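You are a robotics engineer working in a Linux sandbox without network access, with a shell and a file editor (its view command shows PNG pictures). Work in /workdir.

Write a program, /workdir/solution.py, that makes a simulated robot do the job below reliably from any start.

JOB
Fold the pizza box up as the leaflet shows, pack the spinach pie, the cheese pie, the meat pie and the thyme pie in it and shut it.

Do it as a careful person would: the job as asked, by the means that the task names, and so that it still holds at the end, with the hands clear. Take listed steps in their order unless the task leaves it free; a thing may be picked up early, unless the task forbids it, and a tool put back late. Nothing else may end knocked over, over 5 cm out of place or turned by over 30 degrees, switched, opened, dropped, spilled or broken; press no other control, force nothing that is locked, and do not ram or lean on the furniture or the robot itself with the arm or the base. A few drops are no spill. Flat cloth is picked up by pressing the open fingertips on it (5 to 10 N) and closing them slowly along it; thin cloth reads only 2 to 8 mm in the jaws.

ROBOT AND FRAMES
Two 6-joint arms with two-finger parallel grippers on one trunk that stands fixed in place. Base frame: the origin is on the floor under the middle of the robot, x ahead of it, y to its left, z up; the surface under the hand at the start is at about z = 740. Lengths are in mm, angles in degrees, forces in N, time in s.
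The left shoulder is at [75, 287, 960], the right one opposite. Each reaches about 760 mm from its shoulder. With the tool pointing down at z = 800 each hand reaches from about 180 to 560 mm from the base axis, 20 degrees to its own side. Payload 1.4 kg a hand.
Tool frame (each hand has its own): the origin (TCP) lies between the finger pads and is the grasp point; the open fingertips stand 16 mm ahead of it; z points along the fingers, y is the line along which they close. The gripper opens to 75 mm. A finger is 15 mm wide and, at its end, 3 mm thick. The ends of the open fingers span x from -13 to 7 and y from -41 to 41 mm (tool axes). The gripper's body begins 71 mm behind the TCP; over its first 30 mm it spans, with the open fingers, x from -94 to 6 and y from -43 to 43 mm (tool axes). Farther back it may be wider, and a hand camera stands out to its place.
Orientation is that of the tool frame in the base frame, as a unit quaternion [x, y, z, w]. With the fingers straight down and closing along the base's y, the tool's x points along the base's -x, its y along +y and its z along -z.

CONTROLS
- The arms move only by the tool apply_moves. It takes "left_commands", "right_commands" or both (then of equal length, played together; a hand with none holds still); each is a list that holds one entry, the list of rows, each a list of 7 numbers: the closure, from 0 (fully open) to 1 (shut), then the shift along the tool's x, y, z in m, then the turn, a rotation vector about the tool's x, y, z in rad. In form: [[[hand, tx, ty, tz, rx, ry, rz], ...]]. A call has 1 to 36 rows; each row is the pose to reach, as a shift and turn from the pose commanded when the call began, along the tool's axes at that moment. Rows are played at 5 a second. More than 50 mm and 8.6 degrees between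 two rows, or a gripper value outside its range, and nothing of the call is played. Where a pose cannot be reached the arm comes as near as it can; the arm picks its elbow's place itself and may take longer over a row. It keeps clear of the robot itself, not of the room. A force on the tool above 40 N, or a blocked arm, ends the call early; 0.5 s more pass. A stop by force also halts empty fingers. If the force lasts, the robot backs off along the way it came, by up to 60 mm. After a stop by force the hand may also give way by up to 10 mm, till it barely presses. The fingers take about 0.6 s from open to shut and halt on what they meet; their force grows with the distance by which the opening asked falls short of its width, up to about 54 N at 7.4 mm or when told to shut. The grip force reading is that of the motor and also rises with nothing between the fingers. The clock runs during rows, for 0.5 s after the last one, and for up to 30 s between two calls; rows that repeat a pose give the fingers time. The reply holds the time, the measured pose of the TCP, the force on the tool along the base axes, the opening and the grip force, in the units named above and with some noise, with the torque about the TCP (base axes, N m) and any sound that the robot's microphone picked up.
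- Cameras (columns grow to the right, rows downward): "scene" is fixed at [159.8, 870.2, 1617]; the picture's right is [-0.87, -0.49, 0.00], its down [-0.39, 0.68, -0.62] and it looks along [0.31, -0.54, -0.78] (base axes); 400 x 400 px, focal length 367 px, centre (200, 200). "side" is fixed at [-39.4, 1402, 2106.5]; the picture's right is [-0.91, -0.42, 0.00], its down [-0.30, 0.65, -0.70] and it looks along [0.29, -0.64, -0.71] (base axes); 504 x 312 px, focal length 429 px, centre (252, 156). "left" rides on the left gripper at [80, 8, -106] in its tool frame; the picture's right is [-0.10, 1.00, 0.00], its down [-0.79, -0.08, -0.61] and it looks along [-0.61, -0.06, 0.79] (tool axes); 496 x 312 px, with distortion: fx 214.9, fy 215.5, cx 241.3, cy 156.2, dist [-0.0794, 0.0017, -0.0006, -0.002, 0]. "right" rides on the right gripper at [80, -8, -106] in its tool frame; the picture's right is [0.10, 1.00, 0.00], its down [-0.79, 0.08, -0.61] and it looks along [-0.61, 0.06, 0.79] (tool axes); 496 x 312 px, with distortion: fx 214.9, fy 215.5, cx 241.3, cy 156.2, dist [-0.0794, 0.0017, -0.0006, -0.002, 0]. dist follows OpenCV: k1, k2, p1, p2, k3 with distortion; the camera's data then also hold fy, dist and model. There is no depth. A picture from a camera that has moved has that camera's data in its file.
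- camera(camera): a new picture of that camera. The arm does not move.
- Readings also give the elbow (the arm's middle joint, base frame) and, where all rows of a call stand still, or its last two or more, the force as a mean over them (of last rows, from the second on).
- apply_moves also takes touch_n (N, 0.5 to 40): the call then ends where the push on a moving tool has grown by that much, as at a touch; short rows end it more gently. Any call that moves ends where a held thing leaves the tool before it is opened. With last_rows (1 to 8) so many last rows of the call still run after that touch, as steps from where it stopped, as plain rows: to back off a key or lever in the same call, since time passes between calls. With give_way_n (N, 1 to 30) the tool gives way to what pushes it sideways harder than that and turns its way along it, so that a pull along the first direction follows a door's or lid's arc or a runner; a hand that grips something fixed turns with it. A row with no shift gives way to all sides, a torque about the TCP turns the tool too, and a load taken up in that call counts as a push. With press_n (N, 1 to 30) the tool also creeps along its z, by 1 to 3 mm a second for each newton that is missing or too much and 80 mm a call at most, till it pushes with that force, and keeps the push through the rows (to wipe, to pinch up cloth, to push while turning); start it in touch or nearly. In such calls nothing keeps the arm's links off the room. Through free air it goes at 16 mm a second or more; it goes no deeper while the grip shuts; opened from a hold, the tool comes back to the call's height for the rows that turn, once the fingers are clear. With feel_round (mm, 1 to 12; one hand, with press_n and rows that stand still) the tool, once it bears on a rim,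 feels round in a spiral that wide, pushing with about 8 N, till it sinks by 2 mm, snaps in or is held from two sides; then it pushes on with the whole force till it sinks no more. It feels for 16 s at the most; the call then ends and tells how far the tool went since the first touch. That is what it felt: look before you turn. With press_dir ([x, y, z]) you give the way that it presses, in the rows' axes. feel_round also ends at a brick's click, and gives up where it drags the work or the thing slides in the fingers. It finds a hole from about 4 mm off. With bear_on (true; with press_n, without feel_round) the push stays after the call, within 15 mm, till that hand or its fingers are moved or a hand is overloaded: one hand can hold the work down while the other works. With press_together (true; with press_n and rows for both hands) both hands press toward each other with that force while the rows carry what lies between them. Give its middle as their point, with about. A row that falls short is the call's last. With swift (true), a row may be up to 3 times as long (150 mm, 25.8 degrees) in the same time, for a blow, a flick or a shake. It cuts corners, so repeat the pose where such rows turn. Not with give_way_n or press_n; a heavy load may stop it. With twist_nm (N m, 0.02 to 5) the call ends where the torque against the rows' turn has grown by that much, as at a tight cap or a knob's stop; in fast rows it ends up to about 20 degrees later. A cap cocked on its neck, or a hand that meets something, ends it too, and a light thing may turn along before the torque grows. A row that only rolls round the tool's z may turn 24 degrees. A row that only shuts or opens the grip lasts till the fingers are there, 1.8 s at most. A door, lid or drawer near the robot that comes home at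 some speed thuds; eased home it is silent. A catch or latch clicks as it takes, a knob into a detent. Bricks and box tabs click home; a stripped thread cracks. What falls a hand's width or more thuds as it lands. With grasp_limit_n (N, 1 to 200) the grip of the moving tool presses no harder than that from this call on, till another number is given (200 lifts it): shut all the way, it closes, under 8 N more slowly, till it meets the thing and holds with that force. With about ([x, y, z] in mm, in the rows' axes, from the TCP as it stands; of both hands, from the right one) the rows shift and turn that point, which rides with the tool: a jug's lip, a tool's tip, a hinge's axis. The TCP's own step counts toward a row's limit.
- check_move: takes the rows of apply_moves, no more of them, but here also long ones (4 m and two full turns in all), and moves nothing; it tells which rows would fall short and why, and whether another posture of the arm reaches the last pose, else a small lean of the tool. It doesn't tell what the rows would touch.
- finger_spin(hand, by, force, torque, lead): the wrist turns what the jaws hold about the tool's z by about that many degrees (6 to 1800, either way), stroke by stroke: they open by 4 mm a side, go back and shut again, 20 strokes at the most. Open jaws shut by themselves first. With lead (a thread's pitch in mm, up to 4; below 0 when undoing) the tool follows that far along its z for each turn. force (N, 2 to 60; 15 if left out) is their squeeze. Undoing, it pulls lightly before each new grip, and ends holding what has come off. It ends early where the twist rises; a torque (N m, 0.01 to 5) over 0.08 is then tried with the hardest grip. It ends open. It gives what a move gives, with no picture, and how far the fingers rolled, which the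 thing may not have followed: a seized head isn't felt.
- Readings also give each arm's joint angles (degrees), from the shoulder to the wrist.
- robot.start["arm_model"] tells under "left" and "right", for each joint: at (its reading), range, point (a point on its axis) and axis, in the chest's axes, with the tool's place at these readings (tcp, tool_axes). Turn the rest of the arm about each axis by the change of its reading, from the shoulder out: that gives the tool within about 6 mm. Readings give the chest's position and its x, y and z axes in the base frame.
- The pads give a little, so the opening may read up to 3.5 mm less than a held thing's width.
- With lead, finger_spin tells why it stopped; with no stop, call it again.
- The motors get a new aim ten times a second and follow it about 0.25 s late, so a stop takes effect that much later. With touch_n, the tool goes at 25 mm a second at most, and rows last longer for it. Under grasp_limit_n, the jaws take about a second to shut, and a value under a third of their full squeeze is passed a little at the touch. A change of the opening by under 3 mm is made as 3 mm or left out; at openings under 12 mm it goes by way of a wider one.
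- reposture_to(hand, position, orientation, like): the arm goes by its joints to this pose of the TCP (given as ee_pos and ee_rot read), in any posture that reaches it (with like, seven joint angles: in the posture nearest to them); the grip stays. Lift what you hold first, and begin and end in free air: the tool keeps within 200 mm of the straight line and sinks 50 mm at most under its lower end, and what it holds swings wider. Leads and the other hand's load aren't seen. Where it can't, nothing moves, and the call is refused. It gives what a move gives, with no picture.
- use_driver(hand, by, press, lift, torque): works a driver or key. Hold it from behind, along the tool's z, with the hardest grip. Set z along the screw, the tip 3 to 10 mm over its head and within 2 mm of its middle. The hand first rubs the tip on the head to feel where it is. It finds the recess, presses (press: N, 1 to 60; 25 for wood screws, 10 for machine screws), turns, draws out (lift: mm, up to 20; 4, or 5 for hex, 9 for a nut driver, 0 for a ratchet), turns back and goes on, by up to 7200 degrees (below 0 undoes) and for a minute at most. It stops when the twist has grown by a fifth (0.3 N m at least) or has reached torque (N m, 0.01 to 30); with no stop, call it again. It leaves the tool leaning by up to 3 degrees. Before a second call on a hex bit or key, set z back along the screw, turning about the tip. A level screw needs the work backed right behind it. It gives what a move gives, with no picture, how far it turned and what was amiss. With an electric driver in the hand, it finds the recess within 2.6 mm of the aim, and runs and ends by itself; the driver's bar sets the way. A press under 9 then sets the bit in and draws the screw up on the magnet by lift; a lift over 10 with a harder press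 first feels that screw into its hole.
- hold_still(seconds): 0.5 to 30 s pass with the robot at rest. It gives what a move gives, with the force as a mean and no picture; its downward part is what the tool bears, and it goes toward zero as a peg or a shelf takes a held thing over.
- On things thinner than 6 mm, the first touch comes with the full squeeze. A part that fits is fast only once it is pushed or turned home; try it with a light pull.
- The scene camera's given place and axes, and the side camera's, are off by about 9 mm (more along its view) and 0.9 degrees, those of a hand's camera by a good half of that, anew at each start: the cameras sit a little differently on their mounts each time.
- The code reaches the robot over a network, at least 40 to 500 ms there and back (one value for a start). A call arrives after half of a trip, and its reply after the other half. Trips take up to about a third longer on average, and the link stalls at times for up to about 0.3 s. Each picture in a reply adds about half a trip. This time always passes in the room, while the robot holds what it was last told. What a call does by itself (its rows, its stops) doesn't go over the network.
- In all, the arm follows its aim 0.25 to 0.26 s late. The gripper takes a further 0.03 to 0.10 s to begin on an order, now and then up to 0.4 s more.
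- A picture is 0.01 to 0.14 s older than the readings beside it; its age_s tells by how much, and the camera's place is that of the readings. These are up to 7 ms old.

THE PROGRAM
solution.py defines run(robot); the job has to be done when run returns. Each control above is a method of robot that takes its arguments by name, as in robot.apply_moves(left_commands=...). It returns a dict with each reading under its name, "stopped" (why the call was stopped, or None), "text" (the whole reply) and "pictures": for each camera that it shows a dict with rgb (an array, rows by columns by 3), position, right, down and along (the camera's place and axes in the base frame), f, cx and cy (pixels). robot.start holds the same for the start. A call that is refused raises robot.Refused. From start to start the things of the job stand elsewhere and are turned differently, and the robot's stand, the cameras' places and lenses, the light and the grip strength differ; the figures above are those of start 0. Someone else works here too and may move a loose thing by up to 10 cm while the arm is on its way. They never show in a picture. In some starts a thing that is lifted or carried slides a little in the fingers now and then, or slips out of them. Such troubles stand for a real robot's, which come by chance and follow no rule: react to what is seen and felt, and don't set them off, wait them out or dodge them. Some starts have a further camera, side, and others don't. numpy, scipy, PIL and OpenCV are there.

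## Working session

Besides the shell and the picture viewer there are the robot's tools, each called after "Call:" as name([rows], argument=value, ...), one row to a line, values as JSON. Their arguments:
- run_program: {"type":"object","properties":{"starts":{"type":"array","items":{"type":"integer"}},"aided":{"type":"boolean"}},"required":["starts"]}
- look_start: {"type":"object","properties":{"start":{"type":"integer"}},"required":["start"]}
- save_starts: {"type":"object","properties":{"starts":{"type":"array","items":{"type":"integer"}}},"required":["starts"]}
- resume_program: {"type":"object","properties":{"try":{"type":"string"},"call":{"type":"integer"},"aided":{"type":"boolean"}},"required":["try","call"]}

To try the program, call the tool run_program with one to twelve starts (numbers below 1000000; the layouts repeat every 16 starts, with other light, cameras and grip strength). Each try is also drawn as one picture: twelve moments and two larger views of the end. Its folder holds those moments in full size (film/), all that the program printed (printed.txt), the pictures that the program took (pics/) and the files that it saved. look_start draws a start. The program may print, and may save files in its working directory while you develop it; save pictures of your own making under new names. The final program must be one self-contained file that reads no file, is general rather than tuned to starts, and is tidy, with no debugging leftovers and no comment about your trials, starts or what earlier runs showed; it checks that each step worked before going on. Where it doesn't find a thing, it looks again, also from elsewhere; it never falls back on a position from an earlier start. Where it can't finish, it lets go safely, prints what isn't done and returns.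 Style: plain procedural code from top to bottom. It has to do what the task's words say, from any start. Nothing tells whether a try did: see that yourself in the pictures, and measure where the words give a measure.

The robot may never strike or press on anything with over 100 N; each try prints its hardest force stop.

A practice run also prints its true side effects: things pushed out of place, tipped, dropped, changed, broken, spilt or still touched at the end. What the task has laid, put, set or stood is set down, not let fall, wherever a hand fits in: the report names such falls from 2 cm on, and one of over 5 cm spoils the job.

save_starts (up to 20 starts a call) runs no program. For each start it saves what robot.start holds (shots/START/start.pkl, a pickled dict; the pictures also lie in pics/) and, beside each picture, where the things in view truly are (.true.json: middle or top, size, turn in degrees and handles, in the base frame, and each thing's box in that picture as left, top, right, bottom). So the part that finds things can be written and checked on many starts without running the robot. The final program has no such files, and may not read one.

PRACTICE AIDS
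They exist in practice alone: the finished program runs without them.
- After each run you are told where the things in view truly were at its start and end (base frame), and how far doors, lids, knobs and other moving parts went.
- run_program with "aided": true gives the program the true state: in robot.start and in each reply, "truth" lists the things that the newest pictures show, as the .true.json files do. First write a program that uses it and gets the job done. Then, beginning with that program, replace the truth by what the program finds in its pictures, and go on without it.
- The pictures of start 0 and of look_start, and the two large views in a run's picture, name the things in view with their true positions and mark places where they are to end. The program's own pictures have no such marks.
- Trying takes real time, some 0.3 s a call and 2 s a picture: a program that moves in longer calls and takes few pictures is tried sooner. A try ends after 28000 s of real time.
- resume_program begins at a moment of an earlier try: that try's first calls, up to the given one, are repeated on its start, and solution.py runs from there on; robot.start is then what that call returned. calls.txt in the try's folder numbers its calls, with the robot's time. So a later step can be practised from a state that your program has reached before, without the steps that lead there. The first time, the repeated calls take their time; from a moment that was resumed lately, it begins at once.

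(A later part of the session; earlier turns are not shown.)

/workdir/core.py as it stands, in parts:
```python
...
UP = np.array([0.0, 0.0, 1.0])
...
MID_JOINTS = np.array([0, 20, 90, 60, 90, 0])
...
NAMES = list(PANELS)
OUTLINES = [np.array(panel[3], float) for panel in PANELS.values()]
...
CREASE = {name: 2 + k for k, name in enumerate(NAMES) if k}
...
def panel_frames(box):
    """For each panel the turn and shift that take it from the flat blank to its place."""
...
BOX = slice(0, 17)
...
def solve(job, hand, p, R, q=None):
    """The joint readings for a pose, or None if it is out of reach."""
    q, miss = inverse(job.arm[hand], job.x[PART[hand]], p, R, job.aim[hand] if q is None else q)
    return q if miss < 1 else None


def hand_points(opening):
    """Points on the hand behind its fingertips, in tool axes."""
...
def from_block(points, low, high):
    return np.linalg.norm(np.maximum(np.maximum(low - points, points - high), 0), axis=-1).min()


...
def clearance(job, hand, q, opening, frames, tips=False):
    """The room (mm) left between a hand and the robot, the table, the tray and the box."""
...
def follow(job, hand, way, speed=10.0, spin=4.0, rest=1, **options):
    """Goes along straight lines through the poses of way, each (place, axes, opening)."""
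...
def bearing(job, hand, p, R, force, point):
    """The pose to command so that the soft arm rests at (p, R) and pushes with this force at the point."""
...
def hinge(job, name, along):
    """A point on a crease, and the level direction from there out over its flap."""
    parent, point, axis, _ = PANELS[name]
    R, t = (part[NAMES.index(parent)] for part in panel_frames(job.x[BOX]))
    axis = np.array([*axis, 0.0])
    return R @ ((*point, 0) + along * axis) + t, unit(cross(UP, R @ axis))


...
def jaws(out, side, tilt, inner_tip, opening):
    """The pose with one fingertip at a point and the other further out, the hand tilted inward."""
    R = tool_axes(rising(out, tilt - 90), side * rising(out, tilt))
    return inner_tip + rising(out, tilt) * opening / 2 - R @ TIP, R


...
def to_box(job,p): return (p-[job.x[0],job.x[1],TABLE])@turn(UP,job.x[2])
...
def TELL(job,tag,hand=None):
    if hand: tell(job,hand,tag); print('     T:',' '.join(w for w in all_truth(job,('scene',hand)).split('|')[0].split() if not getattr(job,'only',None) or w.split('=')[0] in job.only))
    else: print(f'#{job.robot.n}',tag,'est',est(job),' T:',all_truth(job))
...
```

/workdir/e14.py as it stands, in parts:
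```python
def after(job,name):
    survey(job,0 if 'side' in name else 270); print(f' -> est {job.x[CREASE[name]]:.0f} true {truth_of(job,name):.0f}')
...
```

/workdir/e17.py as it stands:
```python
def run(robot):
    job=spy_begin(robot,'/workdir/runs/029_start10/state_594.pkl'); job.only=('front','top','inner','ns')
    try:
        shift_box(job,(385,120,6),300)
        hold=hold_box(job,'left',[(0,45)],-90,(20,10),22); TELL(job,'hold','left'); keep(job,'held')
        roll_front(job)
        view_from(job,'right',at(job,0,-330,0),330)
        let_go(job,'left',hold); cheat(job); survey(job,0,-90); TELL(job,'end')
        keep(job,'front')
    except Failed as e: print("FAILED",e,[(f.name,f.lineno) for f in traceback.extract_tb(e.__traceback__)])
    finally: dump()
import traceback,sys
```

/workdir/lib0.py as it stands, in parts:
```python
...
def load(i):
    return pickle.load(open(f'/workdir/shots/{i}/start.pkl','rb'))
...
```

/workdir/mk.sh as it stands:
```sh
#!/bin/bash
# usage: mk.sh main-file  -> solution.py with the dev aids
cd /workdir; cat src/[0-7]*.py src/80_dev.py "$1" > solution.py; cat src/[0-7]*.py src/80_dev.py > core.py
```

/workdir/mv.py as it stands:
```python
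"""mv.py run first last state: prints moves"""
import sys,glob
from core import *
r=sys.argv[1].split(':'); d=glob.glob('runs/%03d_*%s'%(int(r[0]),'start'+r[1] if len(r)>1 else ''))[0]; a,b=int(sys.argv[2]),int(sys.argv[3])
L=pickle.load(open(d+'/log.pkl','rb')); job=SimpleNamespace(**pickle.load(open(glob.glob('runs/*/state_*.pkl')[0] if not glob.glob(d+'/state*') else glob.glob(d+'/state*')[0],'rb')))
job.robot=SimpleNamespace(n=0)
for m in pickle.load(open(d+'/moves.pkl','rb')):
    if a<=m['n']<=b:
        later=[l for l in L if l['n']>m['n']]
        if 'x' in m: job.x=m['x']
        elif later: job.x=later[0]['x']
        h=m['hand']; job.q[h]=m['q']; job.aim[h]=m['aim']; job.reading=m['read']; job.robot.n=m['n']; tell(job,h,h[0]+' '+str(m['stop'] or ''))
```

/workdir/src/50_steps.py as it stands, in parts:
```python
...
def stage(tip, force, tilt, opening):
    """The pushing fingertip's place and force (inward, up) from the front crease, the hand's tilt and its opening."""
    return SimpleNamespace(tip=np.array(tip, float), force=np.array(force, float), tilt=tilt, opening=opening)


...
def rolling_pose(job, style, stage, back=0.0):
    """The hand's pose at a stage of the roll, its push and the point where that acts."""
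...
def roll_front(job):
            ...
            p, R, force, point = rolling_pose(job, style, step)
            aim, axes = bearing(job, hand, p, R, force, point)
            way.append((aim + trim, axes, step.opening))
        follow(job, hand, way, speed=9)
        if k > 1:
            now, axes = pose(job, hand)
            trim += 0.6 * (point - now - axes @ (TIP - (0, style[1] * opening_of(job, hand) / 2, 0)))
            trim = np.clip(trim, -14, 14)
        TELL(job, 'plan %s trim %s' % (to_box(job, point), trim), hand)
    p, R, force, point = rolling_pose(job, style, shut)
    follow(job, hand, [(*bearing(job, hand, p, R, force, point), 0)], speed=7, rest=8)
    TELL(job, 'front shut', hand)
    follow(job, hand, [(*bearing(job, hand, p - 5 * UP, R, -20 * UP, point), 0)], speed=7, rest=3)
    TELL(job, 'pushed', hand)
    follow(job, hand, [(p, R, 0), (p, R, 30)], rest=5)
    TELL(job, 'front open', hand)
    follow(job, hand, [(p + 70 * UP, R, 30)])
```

Call:
resume_program(try="029_start10", call=594, aided=true)

```text
start 10: the program ran to its end; ended at 770 s after 114 calls; force stops 0; side effects: none; picture: runs/034_start10/film.png
truly, at the start (base frame, mm): pizza box middle [417.0, 198.0, 741.0], turned 7.0 degrees; spinach pie middle [574.0, -129.0, 754.0], turned -25.0 degrees; pizza box inside top [416.0, 199.0, 743.0], turned 7.0 degrees; cheese pie middle [683.0, -93.0, 753.0], turned 147.0 degrees; meat pie middle [640.0, -171.0, 753.0], turned -34.0 degrees; thyme pie middle [615.0, -55.0, 753.0], turned -21.0 degrees; pizza box left side middle [294.0, 183.0, 741.0], turned to 0.0 degrees (shut 90.0, open 0.0); pizza box left front ear middle [310.0, 56.0, 741.0], turned to -0.0 degrees (shut 90.0, open 0.0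); pizza box front wall middle [432.0, 70.0, 741.0], turned to -0.0 degrees (shut 90.0, open 0.0); pizza box wall top middle [436.0, 41.0, 741.0], turned to -0.0 degrees (shut 90.0, open 0.0); pizza box left back ear middle [279.0, 309.0, 741.0], turned to 0.0 degrees (shut 90.0, open 0.0); pizza box back wall middle [401.0, 325.0, 741.0], turned to -0.0 degrees (shut 90.0, open 0.0); pizza box inner wall middle [439.0, 12.0, 741.0], turned to 0.0 degrees (shut 90.0, open 0.0); pizza box right side middle [539.0, 213.0, 741.0], turned to 0.0 degrees (shut 90.0, open 0.0); red tin middle [460.0, -680.0, 760.0], turned -96.0 degrees; pizza box right front ear middle [554.0, 86.0, 741.0], turned to -0.0 degrees (shut 90.0, open 0.0)
truly, at the end (base frame, mm): pizza box middle [387.0, 119.0, 741.0], turned 6.0 degrees; spinach pie middle [574.0, -129.0, 754.0], turned -25.0 degrees; pizza box inside top [386.0, 121.0, 743.0], turned 6.0 degrees; cheese pie middle [683.0, -93.0, 753.0], turned 147.0 degrees; meat pie middle [640.0, -171.0, 753.0], turned -34.0 degrees; thyme pie middle [615.0, -55.0, 753.0], turned -21.0 degrees; pizza box inner wall middle [398.0, 7.0, 803.0], turned to 72.4 degrees (shut 90.0, open 0.0); pizza box right side middle [484.0, 129.0, 768.0], turned to 87.2 degrees (shut 90.0, open 0.0); pizza box left side middle [286.0, 109.0, 768.0], turned to 80.0 degrees (shut 90.0, open 0.0); pizza box wall top middle [400.0, -15.0, 787.0], turned to 26.7 degrees (shut 90.0, open 0.0); pizza box left front ear middle [325.0, 12.0, 773.0], turned to 85.5 degrees (shut 90.0, open 0.0); pizza box right front ear middle [465.0, 26.0, 769.0], turned to 85.3 degrees (shut 90.0, open 0.0); pizza box front wall middle [399.0, 2.0, 763.0], turned to 52.4 degrees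 (shut 90.0, open 0.0); pizza box left back ear middle [304.0, 212.0, 773.0], turned to 84.2 degrees (shut 90.0, open 0.0); pizza box right back ear middle [444.0, 227.0, 769.0], turned to 84.0 degrees (shut 90.0, open 0.0); pizza box back wall middle [373.0, 247.0, 742.0], turned to 0.1 degrees (shut 90.0, open 0.0)
truly, parts that move: pizza box left side turns from 90 (shut) to 0 (open) degrees: 0 at the start, 0 to 89.7 on the way, 80 at the end; pizza box left front ear turns from 90 (shut) to 0 (open) degrees: -0 at the start, -0 to 95 on the way, 85.5 at the end; pizza box front wall turns from 90 (shut) to 0 (open) degrees: -0 at the start, -0.1 to 91.3 on the way, 52.4 at the end; pizza box wall top turns from 90 (shut) to 0 (open) degrees: -0 at the start, -0.4 to 53.4 on the way, 26.7 at the end; pizza box left back ear turns from 90 (shut) to 0 (open) degrees: 0 at the start, 0 to 84.3 on the way, 84.2 at the end; pizza box back wall turns from 90 (shut) to 0 (open) degrees: -0 at the start, -0 to 0.2 on the way, 0.1 at the end; pizza box inner wall turns from 90 (shut) to 0 (open) degrees: 0 at the start, 0 to 124.6 on the way, 72.4 at the end; pizza box right side turns from 90 (shut) to 0 (open) degrees: 0 at the start, 0 to 87.5 on the way, 87.2 at the end
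22.  -90.4  71.9] trim [ 2.   0.5 -0.8] tips [ -23.2 -108.8   55.4] [-23.1 -87.4  72.7] lag [ 1.8 -1.  15.5] [ 2.1  0.2 -0.1] F [-1.4 -3.7  4.8] op 27.6 0.1
     T: top=11.1 inner=38.6 front=90.7 ns=79.5
#656 plan [-22.  -86.5  68.3] trim [ 2.8 -0.8 -0.6] tips [ -23.1 -109.    55.9] [-23.  -84.1  67.9] lag [ 2.7  2.8 24. ] [ 3.4 -0.2 -0.1] F [-1.1 -3.8  8.3] op 27.6 0.2
     T: top=16.2 inner=49.7 front=91.2 ns=79.4
#660 plan [-22.  -83.5  63.8] trim [ 3.4 -1.8  0.2] tips [ -22.8 -109.    57.2] [-22.9 -81.9  62.4] lag [ 1.8  7.  26.6] [ 3.2 -0.3  0.2] F [-3.  -2.1  7.5] op 27.6 0.1
     T: top=21.8 inner=62.4 front=91.3 ns=79.4
#664 plan [-22.  -81.9  58.9] trim [ 3.6 -1.9 -0.7] tips [ -22.2 -109.3   59.8] [-22.3 -81.7  60.3] lag [ 1.   9.  31.1] [ 3.7 -0.6  0.1] F [-1.4 -2.2  8.5] op 27.6 0.0
     T: top=22.9 inner=69.9 front=91.2 ns=79.4
#668 plan [-22.  -81.5  54. ] trim [ 3.8 -1.7 -3.9] tips [ -22.3 -109.4   58.8] [-22.4 -81.8  59.3] lag [ 1.   8.8 35.9] [ 3.6 -0.5  0.1] F [ 0.3 -1.  10.6] op 27.6 0.0
     T: top=22.9 inner=72.7 front=91.2 ns=79.8
#672 plan [-22.  -82.3  49.1] trim [ 4.  -1.6 -9. ] tips [ -22.4 -109.9   57.1] [-22.4 -82.3  57.6] lag [ 1.  9. 42.] [ 3.4 -0.5  0.1] F [-0.1 -0.7 12. ] op 27.6 0.0
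     T: top=22.6 inner=78.5 front=91.0 ns=80.4
#676 plan [-22.  -84.6  31.5] trim [  3.6  -1.4 -14. ] tips [ -21.3 -108.7   53.4] [-21.3 -85.1  53.9] lag [ 1.5 12.4 47.1] [ 4.  -0.2 -0.2] F [ 0.4 -0.2 13.8] op 23.6 0.0
     T: top=21.7 inner=92.1 front=90.8 ns=81.6
#680 plan [-22.  -84.6  15.5] trim [  2.8  -3.5 -14. ] tips [ -20.3 -105.1   46.2] [-20.4 -81.2  47. ] lag [ 3.2 15.9 61. ] [ 4.9 -0.4 -0. ] F [-1.1 -0.9 17.6] op 24.0 2.2
     T: top=22.4 inner=103.3 front=90.6 ns=82.8
#684 front shut tips [ -21.4 -103.9   43.9] [-21.4 -89.5  44.3] lag [ 2.7  4.3 37.6] [2.5 0.  0. ] F [ 0.6 -2.1 12.7] op 14.4 57.6
     T: top=31.3 inner=122.0 front=89.9 ns=86.0
#688 pushed tips [ -23.2 -105.1   38.7] [-23.2 -96.5  38.7] lag [15.1 20.7 86.4] [ 6.2 -2.2 -0. ] F [-0.7 -2.  28.7] op 8.6 50.3
     T: top=52.1 inner=123.9 front=90.6 ns=87.4
#692 front open tips [ -19.7 -107.9   28.6] [-19.8 -77.7  29.5] lag [ 2.1  5.  13.5] [ 1.7 -0.4  0.2] F [-0.4  0.5  1.9] op 30.2 0.2
     T: inner=107.5 top=39.7 front=88.2 ns=87.3
#706 end est [386.1 120.3   6.3] fs=89 ns=80 ffe=85 nfe=86 fbe=84 nbe=84 front=53 top=27 inner=72 fw=1  T: inner=72.4 fs=87.2 ns=80.0 top=26.7 nfe=85.5 ffe=85.3 front=52.4 nbe=84.2 fbe=84.0 | [387.0, 119.0, 741.0] 6.0 tilt 0
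== kept 708 front
```

```bash
cd /workdir
python3 - <<'EOF'
s=open('src/50_steps.py').read()
a=s.index("    p, R, force, point = rolling_pose(job, style, shut)")
s=s[:a]+'''    for again in range(3):
        p, R, force, point = rolling_pose(job, style, shut)
        follow(job, hand, [(*bearing(job, hand, p, R, force, point), 0)], speed=7, rest=8)
        TELL(job, 'front shut', hand)
        follow(job, hand, [(*bearing(job, hand, p - 5 * UP, R, -20 * UP, point), 0)], speed=7, rest=16)
        TELL(job, 'pushed', hand)
        follow(job, hand, [(p, R, 0), (*rolling_pose(job, style, stage((20, 30), (0, 0), 0, 24))[:2], 24)], rest=2)
        TELL(job, 'front open', hand)
        if again == 2:
            break
        for step in [stage((18, 68), (0, 0), 0, 21), stage((14, 58), (1, -5), 0, 17), stage((14, 50), (2, -14), 0, 17),
                     stage((14, 40), (1, -14), 0, 17), stage((14, 16), (0, -5), 0, 17)]:
            p, R, force, point = rolling_pose(job, style, step)
            follow(job, hand, [(*bearing(job, hand, p, R, force, point), step.opening)], speed=7)
            TELL(job, 'plan %s' % to_box(job, point), hand)
    follow(job, hand, [(p + 70 * UP, R, 30)])
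'''
s=s.replace("        TELL(job, 'plan %s trim %s' % (to_box(job, point), trim), hand)\n","")
open('src/50_steps.py','w').write(s)
EOF
./mk.sh e17.py && python3 dry.py 10 -v | tail -22
```

```text
10 dry ok, seconds 107.6 cpu 1
```

Call:
resume_program(try="029_start10", call=594, aided=true)

```text
start 10: the program ran to its end; ended at 816 s after 154 calls; force stops 0; side effects: none; picture: runs/035_start10/film.png
truly, at the start (base frame, mm): pizza box middle [417.0, 198.0, 741.0], turned 7.0 degrees; spinach pie middle [574.0, -129.0, 754.0], turned -25.0 degrees; pizza box inside top [416.0, 199.0, 743.0], turned 7.0 degrees; cheese pie middle [683.0, -93.0, 753.0], turned 147.0 degrees; meat pie middle [640.0, -171.0, 753.0], turned -34.0 degrees; thyme pie middle [615.0, -55.0, 753.0], turned -21.0 degrees; pizza box left side middle [294.0, 183.0, 741.0], turned to 0.0 degrees (shut 90.0, open 0.0); pizza box left front ear middle [310.0, 56.0, 741.0], turned to -0.0 degrees (shut 90.0, open 0.0); pizza box front wall middle [432.0, 70.0, 741.0], turned to -0.0 degrees (shut 90.0, open 0.0); pizza box wall top middle [436.0, 41.0, 741.0], turned to -0.0 degrees (shut 90.0, open 0.0); pizza box left back ear middle [279.0, 309.0, 741.0], turned to 0.0 degrees (shut 90.0, open 0.0); pizza box back wall middle [401.0, 325.0, 741.0], turned to -0.0 degrees (shut 90.0, open 0.0); pizza box inner wall middle [439.0, 12.0, 741.0], turned to 0.0 degrees (shut 90.0, open 0.0); pizza box right side middle [539.0, 213.0, 741.0], turned to 0.0 degrees (shut 90.0, open 0.0); red tin middle [460.0, -680.0, 760.0], turned -96.0 degrees; pizza box right front ear middle [554.0, 86.0, 741.0], turned to -0.0 degrees (shut 90.0, open 0.0)
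truly, at the end (base frame, mm): pizza box middle [386.0, 118.0, 741.0], turned 6.0 degrees; spinach pie middle [574.0, -129.0, 754.0], turned -25.0 degrees; pizza box inside top [386.0, 120.0, 743.0], turned 6.0 degrees; cheese pie middle [683.0, -93.0, 753.0], turned 147.0 degrees; meat pie middle [640.0, -171.0, 753.0], turned -34.0 degrees; thyme pie middle [615.0, -55.0, 753.0], turned -21.0 degrees; pizza box inner wall middle [399.0, 1.0, 802.0], turned to 73.8 degrees (shut 90.0, open 0.0); pizza box right side middle [484.0, 129.0, 768.0], turned to 87.2 degrees (shut 90.0, open 0.0); pizza box left side middle [286.0, 108.0, 768.0], turned to 80.0 degrees (shut 90.0, open 0.0); pizza box right front ear middle [465.0, 26.0, 769.0], turned to 85.2 degrees (shut 90.0, open 0.0); pizza box left front ear middle [325.0, 10.0, 773.0], turned to 84.6 degrees (shut 90.0, open 0.0); pizza box wall top middle [401.0, -20.0, 784.0], turned to 24.7 degrees (shut 90.0, open 0.0); pizza box front wall middle [399.0, -1.0, 761.0], turned to 47.0 degrees (shut 90.0, open 0.0); pizza box right back ear middle [444.0, 226.0, 769.0], turned to 84.0 degrees (shut 90.0, open 0.0); pizza box left back ear middle [304.0, 211.0, 773.0], turned to 84.2 degrees (shut 90.0, open 0.0); pizza box back wall middle [373.0, 246.0, 742.0], turned to 0.1 degrees (shut 90.0, open 0.0)
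truly, parts that move: pizza box left side turns from 90 (shut) to 0 (open) degrees: 0 at the start, 0 to 90.9 on the way, 80 at the end; pizza box left front ear turns from 90 (shut) to 0 (open) degrees: -0 at the start, -0 to 104.9 on the way, 84.6 at the end; pizza box front wall turns from 90 (shut) to 0 (open) degrees: -0 at the start, -0.1 to 91 on the way, 47 at the end; pizza box wall top turns from 90 (shut) to 0 (open) degrees: -0 at the start, -0.4 to 48.9 on the way, 24.7 at the end; pizza box left back ear turns from 90 (shut) to 0 (open) degrees: 0 at the start, 0 to 84.3 on the way, 84.2 at the end; pizza box back wall turns from 90 (shut) to 0 (open) degrees: -0 at the start, -0.1 to 0.1 on the way, 0.1 at the end; pizza box inner wall turns from 90 (shut) to 0 (open) degrees: 0 at the start, 0 to 124.9 on the way, 73.8 at the end; pizza box right side turns from 90 (shut) to 0 (open) degrees: 0 at the start, 0 to 90.5 on the way, 87.2 at the end
: inner=83.7 top=32.5 front=68.9 ns=87.7
#688 plan [-22.  -87.6  17.5] tips [ -22.7 -103.    56.1] [-22.8 -86.6  56.3] lag [ 2.5  6.8 53.9] [ 2.2 -1.1  0.1] F [ 0.6 -0.5 17.2] op 16.4 0.3
     T: inner=84.2 top=32.6 front=68.8 ns=88.0
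#692 front shut tips [-22.4 -96.3  54. ] [-22.4 -96.3  54. ] lag [ 1.5  4.9 47.6] [ 1.9 -0.8  0. ] F [-0.2 -0.5 14.5] op 0.0 41.5
     T: top=34.8 inner=89.3 front=77.3 ns=90.9
#696 pushed tips [-25.4 -96.8  45. ] [-25.4 -96.8  45. ] lag [13.  24.8 92.8] [ 6.7 -2.1 -0.1] F [-1.5 -0.8 30.6] op 0.0 41.1
     T: top=34.0 inner=93.8 front=80.3 ns=90.8
#700 front open tips [-23.8 -83.3  26.3] [-23.9 -59.6  27.9] lag [-1.9 21.  -4.4] [ 3.9 -0.2  0.3] F [-0.9  2.4 -0.8] op 23.8 0.0
     T: inner=118.8 top=35.5 front=89.0 ns=88.4
#704 plan [-22.  -83.6  69.5] tips [ -25.3 -103.2   65. ] [-25.2 -82.4  65. ] lag [-3.   1.4 -4.5] [ 0.   0.6 -0.1] F [-0.8 -0.5  0.3] op 20.8 0.5
     T: inner=79.8 top=26.7 front=57.3 ns=80.0
#708 plan [-22.  -87.6  59.5] tips [ -24.9 -102.3   63.2] [-24.9 -85.5  63.2] lag [-1.6  2.  18.3] [ 0.5 -0.1  0.1] F [2.3 1.8 6.8] op 16.8 0.1
     T: inner=82.0 top=26.6 front=56.4 ns=80.3
#712 plan [-22.  -87.6  51.5] tips [ -25.2 -102.3   60.7] [-25.2 -85.5  60.8] lag [ 2.6  6.9 50.5] [ 2.4 -1.2  0.3] F [-0.4 -0.6 14.1] op 16.8 0.3
     T: inner=83.3 top=26.6 front=56.4 ns=81.3
#716 plan [-22.  -87.6  41.5] tips [ -24.8 -103.2   59.5] [-24.7 -86.4  59.6] lag [ 4.8 11.6 59.7] [ 3.6 -1.5 -0. ] F [ 0.7  0.9 18.5] op 16.8 0.5
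     T: inner=84.8 top=26.6 front=56.1 ns=82.5
#720 plan [-22.  -87.6  17.5] tips [ -24.9 -101.8   58.8] [-24.9 -85.   59.1] lag [ 0.4  8.1 56.6] [ 2.5 -0.8  0. ] F [-0.3 -1.  18.1] op 16.8 0.4
     T: inner=86.2 top=26.6 front=56.8 ns=83.6
#724 front shut tips [-23.5 -88.   55.2] [-23.5 -88.   55.2] lag [ 0.6 12.7 48.7] [ 3.5 -0.3 -0. ] F [-0.9 -0.1 14.4] op 0.0 44.4
     T: inner=93.0 top=28.0 front=55.8 ns=90.2
#728 pushed tips [-26.6 -88.5  46.7] [-26.6 -88.5  46.7] lag [11.9 32.5 94.4] [ 8.7 -1.7 -0.2] F [-1.9 -0.3 30.2] op 0.0 45.0
     T: inner=95.3 top=25.5 front=58.5 ns=90.4
#732 front open tips [-22.6 -90.4  55.7] [-22.7 -66.6  57.4] lag [-0.8 13.9 25. ] [ 4.2 -0.8  0.2] F [-2.9 -0.6  5.3] op 23.8 0.0
     T: inner=94.6 top=26.2 front=56.5 ns=90.0
#746 end est [386.  119.5   6.5] fs=89 ns=80 ffe=85 nfe=85 fbe=84 nbe=84 front=47 top=25 inner=74 fw=1  T: inner=73.8 fs=87.2 ns=80.0 ffe=85.2 nfe=84.6 top=24.7 front=47.0 fbe=84.0 nbe=84.2 | [386.0, 118.0, 741.0] 6.0 tilt 0
== kept 748 front
```

```bash
cd /workdir; cat runs/035_start10/printed.txt | cut -c1-170 | head -30
```

```text
#613 shift ('near side', 40, 1) goal [385. 120.   6.] est [386.9 122.9   6.1] fs=91 ns=80 ffe=86 nfe=86 fbe=85 nbe=85 front=-1 top=-1 inner=21 fw=1  T: ns=80.1 fs=86.8 nb
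#623 hold tips [-18.6  44.7   1.9] [17.4 44.6  1.9] lag [ 40.2 -14.8  35.2] [-2.9 -7.8  0.1] F [ 1.   2.2 22. ] op 36.0 0.1
     T: ns=80.0
== kept 625 held
#660 front shut tips [ -21.  -103.5   47.1] [-20.9 -88.7  47.5] lag [ 3.   4.9 40.8] [ 2.5 -0.5 -0.1] F [-1.7 -3.9 12.5] op 14.8 57.5
     T: top=19.4 inner=122.1 front=89.9 ns=84.9
#664 pushed tips [ -23.3 -105.3   40.4] [-23.3 -96.5  40.4] lag [15.  20.7 88.2] [ 6.4 -2.3 -0.2] F [-0.4 -2.2 29.5] op 8.8 58.4
     T: top=47.7 inner=124.8 front=90.5 ns=87.3
#668 front open tips [ -20.1 -106.7   44.7] [-20.1 -82.3  45.1] lag [ 1.7 -1.2 13.5] [ 0.9 -0.7  0.1] F [-3.1 -3.2  1.8] op 24.4 1.3
     T: top=32.7 inner=102.0 front=86.8 ns=86.5
#672 plan [-22.  -83.6  69.5] tips [ -23.2 -108.9   66. ] [-23.3 -89.7  65.6] lag [-1.1 -4.8 -3.7] [-1.   0.3  0.2] F [ 1.  -1.  -0.3] op 19.2 0.0
     T: inner=77.3 top=26.1 front=67.6 ns=80.0
#676 plan [-22.  -87.6  59.5] tips [-22.1 -99.9  61.4] [-22.1 -83.5  61.8] lag [ 1.2  3.9 16.7] [ 1.8 -0.2  0.2] F [1.7 1.4 5.2] op 16.4 0.2
     T: inner=79.1 top=26.0 front=73.3 ns=81.0
#680 plan [-22.  -87.6  51.5] tips [-22.5 -99.9  59.4] [-22.6 -83.5  59.8] lag [ 5.1  8.9 49.4] [ 3.4 -1.5  0.3] F [-0.2 -0.9 14.1] op 16.4 0.4
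     T: inner=79.3 top=27.1 front=72.8 ns=81.8
#684 plan [-22.  -87.6  41.5] tips [ -22.5 -103.5   56.2] [-22.5 -87.3  56.3] lag [ 7.  11.  56.5] [ 3.8 -2.   0.1] F [ 1.1 -0.2 18.6] op 16.2 0.1
     T: inner=83.7 top=32.5 front=68.9 ns=87.7
#688 plan [-22.  -87.6  17.5] tips [ -22.7 -103.    56.1] [-22.8 -86.6  56.3] lag [ 2.5  6.8 53.9] [ 2.2 -1.1  0.1] F [ 0.6 -0.5 17.2] op 16.4 0.3
     T: inner=84.2 top=32.6 front=68.8 ns=88.0
#692 front shut tips [-22.4 -96.3  54. ] [-22.4 -96.3  54. ] lag [ 1.5  4.9 47.6] [ 1.9 -0.8  0. ] F [-0.2 -0.5 14.5] op 0.0 41.5
     T: top=34.8 inner=89.3 front=77.3 ns=90.9
#696 pushed tips [-25.4 -96.8  45. ] [-25.4 -96.8  45. ] lag [13.  24.8 92.8] [ 6.7 -2.1 -0.1] F [-1.5 -0.8 30.6] op 0.0 41.1
     T: top=34.0 inner=93.8 front=80.3 ns=90.8
#700 front open tips [-23.8 -83.3  26.3] [-23.9 -59.6  27.9] lag [-1.9 21.  -4.4] [ 3.9 -0.2  0.3] F [-0.9  2.4 -0.8] op 23.8 0.0
     T: inner=118.8 top=35.5 front=89.0 ns=88.4
#704 plan [-22.  -83.6  69.5] tips [ -25.3 -103.2   65. ] [-25.2 -82.4  65. ] lag [-3.   1.4 -4.5] [ 0.   0.6 -0.1] F [-0.8 -0.5  0.3] op 20.8 0.5
     T: inner=79.8 top=26.7 front=57.3 ns=80.0
#708 plan [-22.  -87.6  59.5] tips [ -24.9 -102.3   63.2] [-24.9 -85.5  63.2] lag [-1.6  2.  18.3] [ 0.5 -0.1  0.1] F [2.3 1.8 6.8] op 16.8 0.1
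     T: inner=82.0 top=26.6 front=56.4 ns=80.3
```

```bash
cd /workdir
grep -h -E "crease|stand|pinch|shift" runs/029_start10/printed.txt runs/029_start9/printed.txt runs/028*/printed.txt | grep -v inner | cut -c1-190; python3 mv.py 29:10 140 192 | cut -c1-170
```

```text
  #39 ns pinch tilt 44/45 ui 0 op 49.2/16 F -4,16 x0.15 true 47 -> est 21 true 23 at [418.8 198.5   7.4]
  #66 ns stand tilt 36/38 ui -27 op 2.0/58 F 1,1 x0.00 true 126 -> est 73 true 72 at [420.8 198.    7.5]
#97 shift ('near side', 40, 1) goal [395. 230.   2.] est [396.  229.9   1.6] ns=73  T: ns=71.9 fs=1.1 | [398.0, 227.0, 741.0] 1.0 tilt 0
  #120 fs pinch tilt 45/45 ui -1 op 48.2/16 F -4,15 x0.00 true 49 -> est 22 true 23 at [394.3 228.9   1.3]
  #153 fs stand tilt 63/62 ui -29 op 2.2/58 F -1,4 x0.00 true 150 -> est 87 true 87 at [392.6 226.1   1.5]
  #182 ns crease 148 inset 53 last 31.7 lean 28 tilt 30/32 ui -48 op 74.2/0 F -1,11 x0.09 true 80 -> est 82 true 80 at [393.3 224.8   1.8]
  #43 fs pinch tilt 41/45 ui 4 op 0.0/14 F -0,6 x-0.02 true 16 -> est 16 true 15 at [367.3 168.7   0.5]
  #76 fs pinch tilt 44/45 ui -1 op 45.2/16 F -3,13 x-0.02 true 65 -> est 35 true 34 at [368.6 168.7   0.6]
  #109 fs stand tilt 62/62 ui -28 op 2.2/60 F -1,4 x0.00 true 148 -> est 86 true 86 at [366.5 171.    0.1]
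#140 shift ('far side', 40, 1) goal [395. 230.   2.] est [394.2 229.7   2.1] fs=86  T: fs=86.0 fbe=-12.6 ns=1.2 ffe=-12.3 | [383.0, 239.0, 742.0] 2.0 tilt 0
  #163 ns pinch tilt 44/45 ui 19 op 0.0/15 F -3,6 x0.03 true 5 -> est 4 true 4 at [386.2 230.    2.4]
  #194 ns pinch tilt 45/45 ui -0 op 48.8/17 F -5,16 x0.18 true 53 -> est 26 true 24 at [387.1 230.4   2.3]
  #223 ns stand tilt 36/38 ui -27 op 2.1/60 F -0,2 x0.00 true 126 -> est 73 true 72 at [391.5 230.3   2.5]
  #250 ns crease 148 inset 54 last 31.9 lean 28 tilt 29/32 ui -50 op 74.2/0 F -1,13 x0.07 true 80 -> est 81 true 78 at [391.6 230.6   2.5]
  #39 ns pinch tilt 43/45 ui -4 op 49.2/18 F -4,16 x0.14 true 47 -> est 20 true 22 at [421.2 199.3   7.3]
  #90 ns stand tilt 10/12 ui -12 op 2.0/58 F 1,1 x0.00 true 100 -> est 52 true 56 at [441.3 205.9   8.9]
#123 shift ('near side', 40, 1) goal [395. 230.   2.] est [401.  228.8   1.2] ns=53  T: ns=56.1 fs=0.8 | [407.0, 225.0, 741.0] 1.0 tilt 0
  #146 fs pinch tilt 45/45 ui 2 op 45.6/17 F -2,13 x-0.03 true 48 -> est 20 true 23 at [399.9 227.7   1.2]
  #177 fs stand tilt 63/62 ui -31 op 2.2/58 F -1,4 x0.00 true 149 -> est 89 true 87 at [398.7 226.2   1.7]
  #206 ns stand tilt 37/38 ui -21 op 2.0/58 F 2,1 x0.00 true 126 -> est 72 true 72 at [403.9 225.3   1.9]
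  #235 ns crease1 inset 53 tilt 32/32 ui -51 op 44.0/0 F 4,14 x0.12 true 120  #238 ns crease 145 lean 22 tilt 24/32 ui -52 op 41.0/0 F 3,13 x0.12 true 124 -> est 73 true 73 at [404.  225.3  
  #263 ns crease1 inset 54 tilt 32/32 ui -52 op 44.8/0 F 4,12 x0.09 true 119  #266 ns crease 149 lean 19 tilt 22/32 ui -53 op 41.8/0 F 3,14 x0.09 true 124 -> est 74 true 73 at [404.2 225.   
  #293 ns crease1 inset 54 tilt 31/32 ui -55 op 45.4/0 F 5,14 x0.07 true 121  #296 ns crease 153 lean 17 tilt 20/32 ui -55 op 42.4/0 F 3,15 x0.07 true 129 -> est 77 true 76 at [404.5 224.7  
  #323 ns crease1 inset 57 tilt 32/32 ui -57 op 47.4/0 F 3,13 x0.12 true 120  #326 ns crease 157 lean 14 tilt 18/32 ui -57 op 44.4/0 F 4,17 x0.12 true 130 -> est 78 true 77 at [405.  224.7  
  #351 ns crease1 inset 58 tilt 32/32 ui -57 op 48.8/0 F 4,14 x0.09 true 119  #354 ns crease 161 lean 11 tilt 16/32 ui -57 op 45.8/0 F 5,19 x0.09 true 128 -> est 78 true 77 at [405.4 224.5  
  #379 ns crease1 inset 58 tilt 32/32 ui -56 op 48.0/0 F 3,13 x0.09 true 119  #382 ns crease 165 lean 9 tilt 13/32 ui -56 op 45.0/0 F 5,22 x0.09 true 129 -> est 78 true 77 at [406.  224.5   
  #409 ns crease1 inset 58 tilt 32/32 ui -55 op 49.0/0 F 4,12 x0.03 true 117  #412 ns crease 165 lean 9 tilt 13/32 ui -56 op 46.0/1 F 5,21 x0.03 true 124 -> est 79 true 77 at [406.2 224.5   
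  #437 ns crease1 inset 58 tilt 32/32 ui -56 op 49.2/0 F 3,15 x0.16 true 118  #440 ns crease 165 lean 9 tilt 13/32 ui -57 op 46.0/0 F 5,22 x0.16 true 127 -> est 79 true 77 at [407.3 224.5   
  #465 ns crease1 inset 58 tilt 32/32 ui -57 op 48.8/0 F 4,13 x0.05 true 119  #468 ns crease 165 lean 9 tilt 13/32 ui -58 op 45.6/0 F 5,21 x0.05 true 131 -> est 79 true 78 at [407.8 224.3   
  #41 fs pinch tilt 44/45 ui 1 op 46.2/16 F -2,12 x-0.02 true 48 -> est 25 true 23 at [366.5 168.6   0.4]
  #70 fs stand tilt 10/12 ui -17 op 2.1/60 F -1,4 x0.00 true 99 -> est 56 true 55 at [356.3 170.2  -0.7]
#103 shift ('far side', 40, 1) goal [395. 230.   2.] est [389.3 228.2   2.5] fs=56  T: fs=55.3 ns=0.9 | [372.0, 236.0, 742.0] 2.0 tilt 0
  #128 ns pinch tilt 44/45 ui 16 op 0.0/24 F -1,7 x0.30 true 0 -> est -0 true 0 at [391.4 223.9   3. ]
  #161 ns pinch tilt 15/17 ui 0 op 0.0/1 F -0,13 x0.30 true 0 -> est -0 true 0 at [389.6 223.4   2.9]
  #194 ns pinch tilt 18/17 ui 15 op 0.0/0 F 1,12 x0.30 true -0 -> est -0 true -0 at [389.2 222.9   3.1]
  #227 ns pinch tilt 16/17 ui 3 op 0.8/0 F -0,13 x0.30 true 0 -> est -0 true 0 at [387.  222.    2.9]
  #258 ns pinch tilt 16/17 ui 7 op 0.0/1 F 0,10 x0.30 true 0 -> est -0 true 0 at [385.  221.1   2.8]
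  #291 ns pinch tilt 16/17 ui 5 op 0.0/14 F 0,10 x0.30 true 0 -> est -0 true 0 at [386.6 220.7   3.2]
  #324 ns pinch tilt 16/17 ui 3 op 0.0/0 F 1,10 x0.30 true 0 -> est -0 true 0 at [388.2 220.1   3.6]
  #357 ns pinch tilt 16/17 ui 5 op 0.0/0 F -0,12 x0.30 true 0 -> est -0 true 0 at [386.6 219.    3.6]
  #392 ns pinch tilt 15/17 ui -3 op 0.0/31 F -0,8 x0.30 true 0 -> est 1 true 0 at [384.6 220.5   3.4]
  #427 ns pinch tilt 16/17 ui 8 op 0.0/36 F 1,10 x0.30 true 0 -> est -1 true 0 at [385.6 218.3   3.5]
#141 l  tips [151.7 -84.2   4.5] [ 85.7 -84.2   7.5] lag [ 0.3 -1.9  2.6] [ 0.1 -0.3  0. ] F [-0.6  0.   0.2] op 66.0 0.1
#143 l  tips [152.6 -83.5   5.2] [ 86.7 -83.5   8.2] lag [ 0.2 -1.5  1.7] [ 0.3 -0.1  0. ] F [-0.8  0.1  0.1] op 66.0 0.2
#145 l  tips [153.7 -83.6   0.1] [ 87.8 -83.7   2.9] lag [ 1.2 -1.6  7.5] [ 0.2 -0.3  0.1] F [ 2.7 -1.4  1.8] op 66.0 0.1
#147 l  tips [144.6 -86.3   3.2] [ 98.8 -86.2   3.5] lag [-1.3 -2.1  0.3] [-0.5  0.4 -0.2] F [ 1.7 -0.1  0.7] op 45.8 2.3
#149 l  tips [ 97.6 -84.1  35.8] [ 95.2 -84.1  35.8] lag [-0.   0.  -0.6] [-0.5  0.4  0.3] F [ 1.7 -0.2  0.9] op 2.4 25.2
#153 l  tips [ 68.9 -83.8  22.9] [ 67.9 -83.8  21. ] lag [2.5 0.3 6.9] [-0.1 -0.9 -0.1] F [-1.3  0.7  3.8] op 2.2 57.7
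#156 l  tips [ 95.1 -86.   37.2] [ 93.1 -86.   37.1] lag [-1.3 -1.9  0.9] [-0.2 -0.3  0.1] F [-3.5  0.5 -0.1] op 2.0 58.4
#158 l  tips [122.7 -85.4  38.9] [ 68.  -85.4  36.6] lag [-0.  -1.4  1.4] [-0.1 -0.3 -0. ] F [ 0.1 -0.2 -0.1] op 54.8 0.2
#160 l  tips [120.3 -84.6  76.8] [ 65.5 -84.6  75.2] lag [-2.3 -0.7 -5.3] [ 0.1  0.3 -0. ] F [-0.8  0.4 -0.3] op 54.8 0.0
#162 l  tips [ 38.7   6.2 118.7] [-36.1   6.1 118.8] lag [ 1.4 -2.   0.8] [0.4 0.1 0.1] F [ 1.1 -0.4 -0.1] op 74.8 0.0
#167 l  tips [-41.2   1.3  98.2] [-115.9    1.7   95.6] lag [ 2.5  1.5 -0.4] [ 0.1  0.4 -0.3] F [1.1 0.3 0. ] op 74.8 0.0
#170 l  tips [-41.5   0.7  11.6] [-116.2    0.7    8.2] lag [1.8 0.7 2.5] [ 0.  -0.2  0. ] F [0.1 0.1 0.1] op 74.8 0.0
#172 l  tips [-44.1  -1.    8.6] [-118.8   -1.     5.4] lag [ 1.  -0.4  2. ] [ 0.  -0.2  0. ] F [ 0.   0.3 -0.1] op 74.8 0.1
#174 l  tips [-43.8  -0.1   8.6] [-118.5   -0.3    5.4] lag [ 0.6 -0.6  1.5] [ 0.1 -0.3  0.2] F [ 0.2  0.5 -0.2] op 74.8 0.0
#176 l  tips [-42.7  -0.1   2.7] [-117.4   -0.1   -0.6] lag [ 1.7 -0.4  6.6] [-0.  -0.4  0. ] F [-0.5  1.2  6.8] op 74.8 0.1
#178 l  tips [-44.3   2.5   1. ] [-119.1    2.2    1.3] lag [ 28.9 -13.7  17.8] [-4.  -5.6 -0. ] F [-1.9 -0.4 14. ] op 74.8 0.1
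#180 l  tips [-41.4   1.3   1.8] [-104.9    0.9   40.1] lag [-17.2  -7.8  33.8] [-3.1  4.7 -0.3] F [-2.   0.  12.8] op 74.2 0.1
#182 l  tips [-48.7   1.3   1.9] [-113.3    1.9   38.6] lag [-16.5  -6.6  26.5] [-3.2  5.4 -0.7] F [ 1.2 -0.6 11.4] op 74.2 0.0
#185 l  tips [-50.3   1.1   1.6] [-124.9    2.     4.1] lag [16.2 -6.9 11.4] [-3.  -2.5 -0.5] F [ 0.8 -0.2  7.9] op 74.6 0.0
#187 l  tips [-44.   -1.8  75.6] [-118.8   -1.6   76.1] lag [-0.6 -1.6 -2.1] [-0.3  0.4 -0.1] F [ 0.1  0.5 -0.2] op 74.8 0.1
#189 l  tips [ 36.7   5.6 118.5] [-38.1   5.7 118.3] lag [-0.7 -2.3  0.4] [-0.2 -0.2 -0. ] F [-1.4 -0.  -0.3] op 74.8 0.1
```

```bash
cd /workdir && cat > t.py <<'EOF'
from core import *
job=SimpleNamespace(**pickle.load(open('runs/029_start10/state_336.pkl','rb')))
for n in('near side','far side'): job.x[CREASE[n]]=90.7
fr=panel_frames(job.x[BOX])
for tilt in(30,34,38,45):
  for along in(0,18,30):
    for side in(1,-1):
        for sg in (1,-1):
            if along==0 and sg<0: continue
            crease,out=hinge(job,'inner',along*sg); tip=crease-2*out
            p,R=jaws(out,side,tilt,tip,52); q=solve(job,'left',p,R,MID_JOINTS*1.0)
            if q is None: print(tilt,along*sg,side,'unreach'); continue
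            pts=hand_points(52)@R.T+p
            d={NAMES[k]:from_block((pts-t)@Rk,(*o.min(0),-1.5),(*o.max(0),1.5)) for k,(Rk,t,o) in enumerate(zip(*fr,OUTLINES))}
            k=min(d,key=d.get); lim=job.arm['left'].range
            print(tilt,along*sg,side,k,'%.0f'%d[k],'clear %.0f'%clearance(job,'left',q,52,fr),q,np.minimum(q-lim[:,0],lim[:,1]-q).min().round())
EOF
python3 t.py
```

```text
30 0 1 unreach
30 0 -1 far front ear 8 clear 2 [22.5 46.9 95.3 27.  61.8 31.7] 60.0
30 18 1 unreach
30 -18 1 unreach
30 18 -1 near front ear 14 clear 8 [ 23.5  44.1 101.   23.7  62.   32.8] 60.0
30 -18 -1 far front ear 9 clear 3 [21.6 49.9 89.3 30.5 61.6 30.7] 57.0
30 30 1 unreach
30 -30 1 unreach
30 30 -1 near front ear 5 clear -1 [ 24.2  42.3 104.6  21.6  62.2  33.6] 60.0
30 -30 -1 far front ear 10 clear 4 [21.  52.1 85.  33.  61.5 30. ] 55.0
34 0 1 unreach
34 0 -1 far front ear 4 clear -2 [21.  46.6 97.5 23.9 57.9 31.1] 56.0
34 18 1 unreach
34 -18 1 unreach
34 18 -1 far front ear 10 clear 4 [ 22.   43.9 103.1  20.5  58.1  32.2] 56.0
34 -18 -1 far front ear 4 clear -2 [20.1 49.6 91.5 27.4 57.7 30.1] 56.0
34 30 1 unreach
34 -30 1 unreach
34 30 -1 near front ear 2 clear -4 [ 22.7  42.1 106.7  18.2  58.3  33. ] 56.0
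34 -30 -1 far front ear 4 clear -2 [19.6 51.7 87.3 29.9 57.5 29.4] 56.0
38 0 1 unreach
38 0 -1 far front ear 1 clear -5 [19.6 46.6 99.5 20.7 53.9 30.6] 52.0
38 18 1 unreach
38 -18 1 unreach
38 18 -1 far front ear 5 clear -1 [ 20.5  43.9 105.1  17.2  54.2  31.6] 52.0
38 -18 -1 far front ear 0 clear -6 [18.7 49.5 93.5 24.4 53.7 29.6] 52.0
38 30 1 unreach
38 -30 1 unreach
38 30 -1 far front ear 5 clear -1 [ 21.2  42.2 108.6  15.   54.3  32.4] 52.0
38 -30 -1 far front ear 0 clear -6 [18.2 51.6 89.3 26.9 53.6 28.9] 52.0
45 0 1 unreach
45 0 -1 far side 0 clear -6 [ 17.1  47.2 102.3  15.3  46.9  29.9] 45.0
45 18 1 unreach
45 -18 1 unreach
45 18 -1 far front ear 0 clear -6 [ 18.   44.6 107.9  11.6  47.2  31. ] 45.0
45 -18 -1 far front ear 0 clear -6 [16.4 50.  96.5 19.1 46.7 28.9] 45.0
45 30 1 unreach
45 -30 1 unreach
45 30 -1 far front ear 1 clear -5 [ 18.6  43.  111.5   9.2  47.4  31.7] 45.0
45 -30 -1 far front ear 4 clear -2 [15.9 51.9 92.3 21.7 46.6 28.3] 45.0
```

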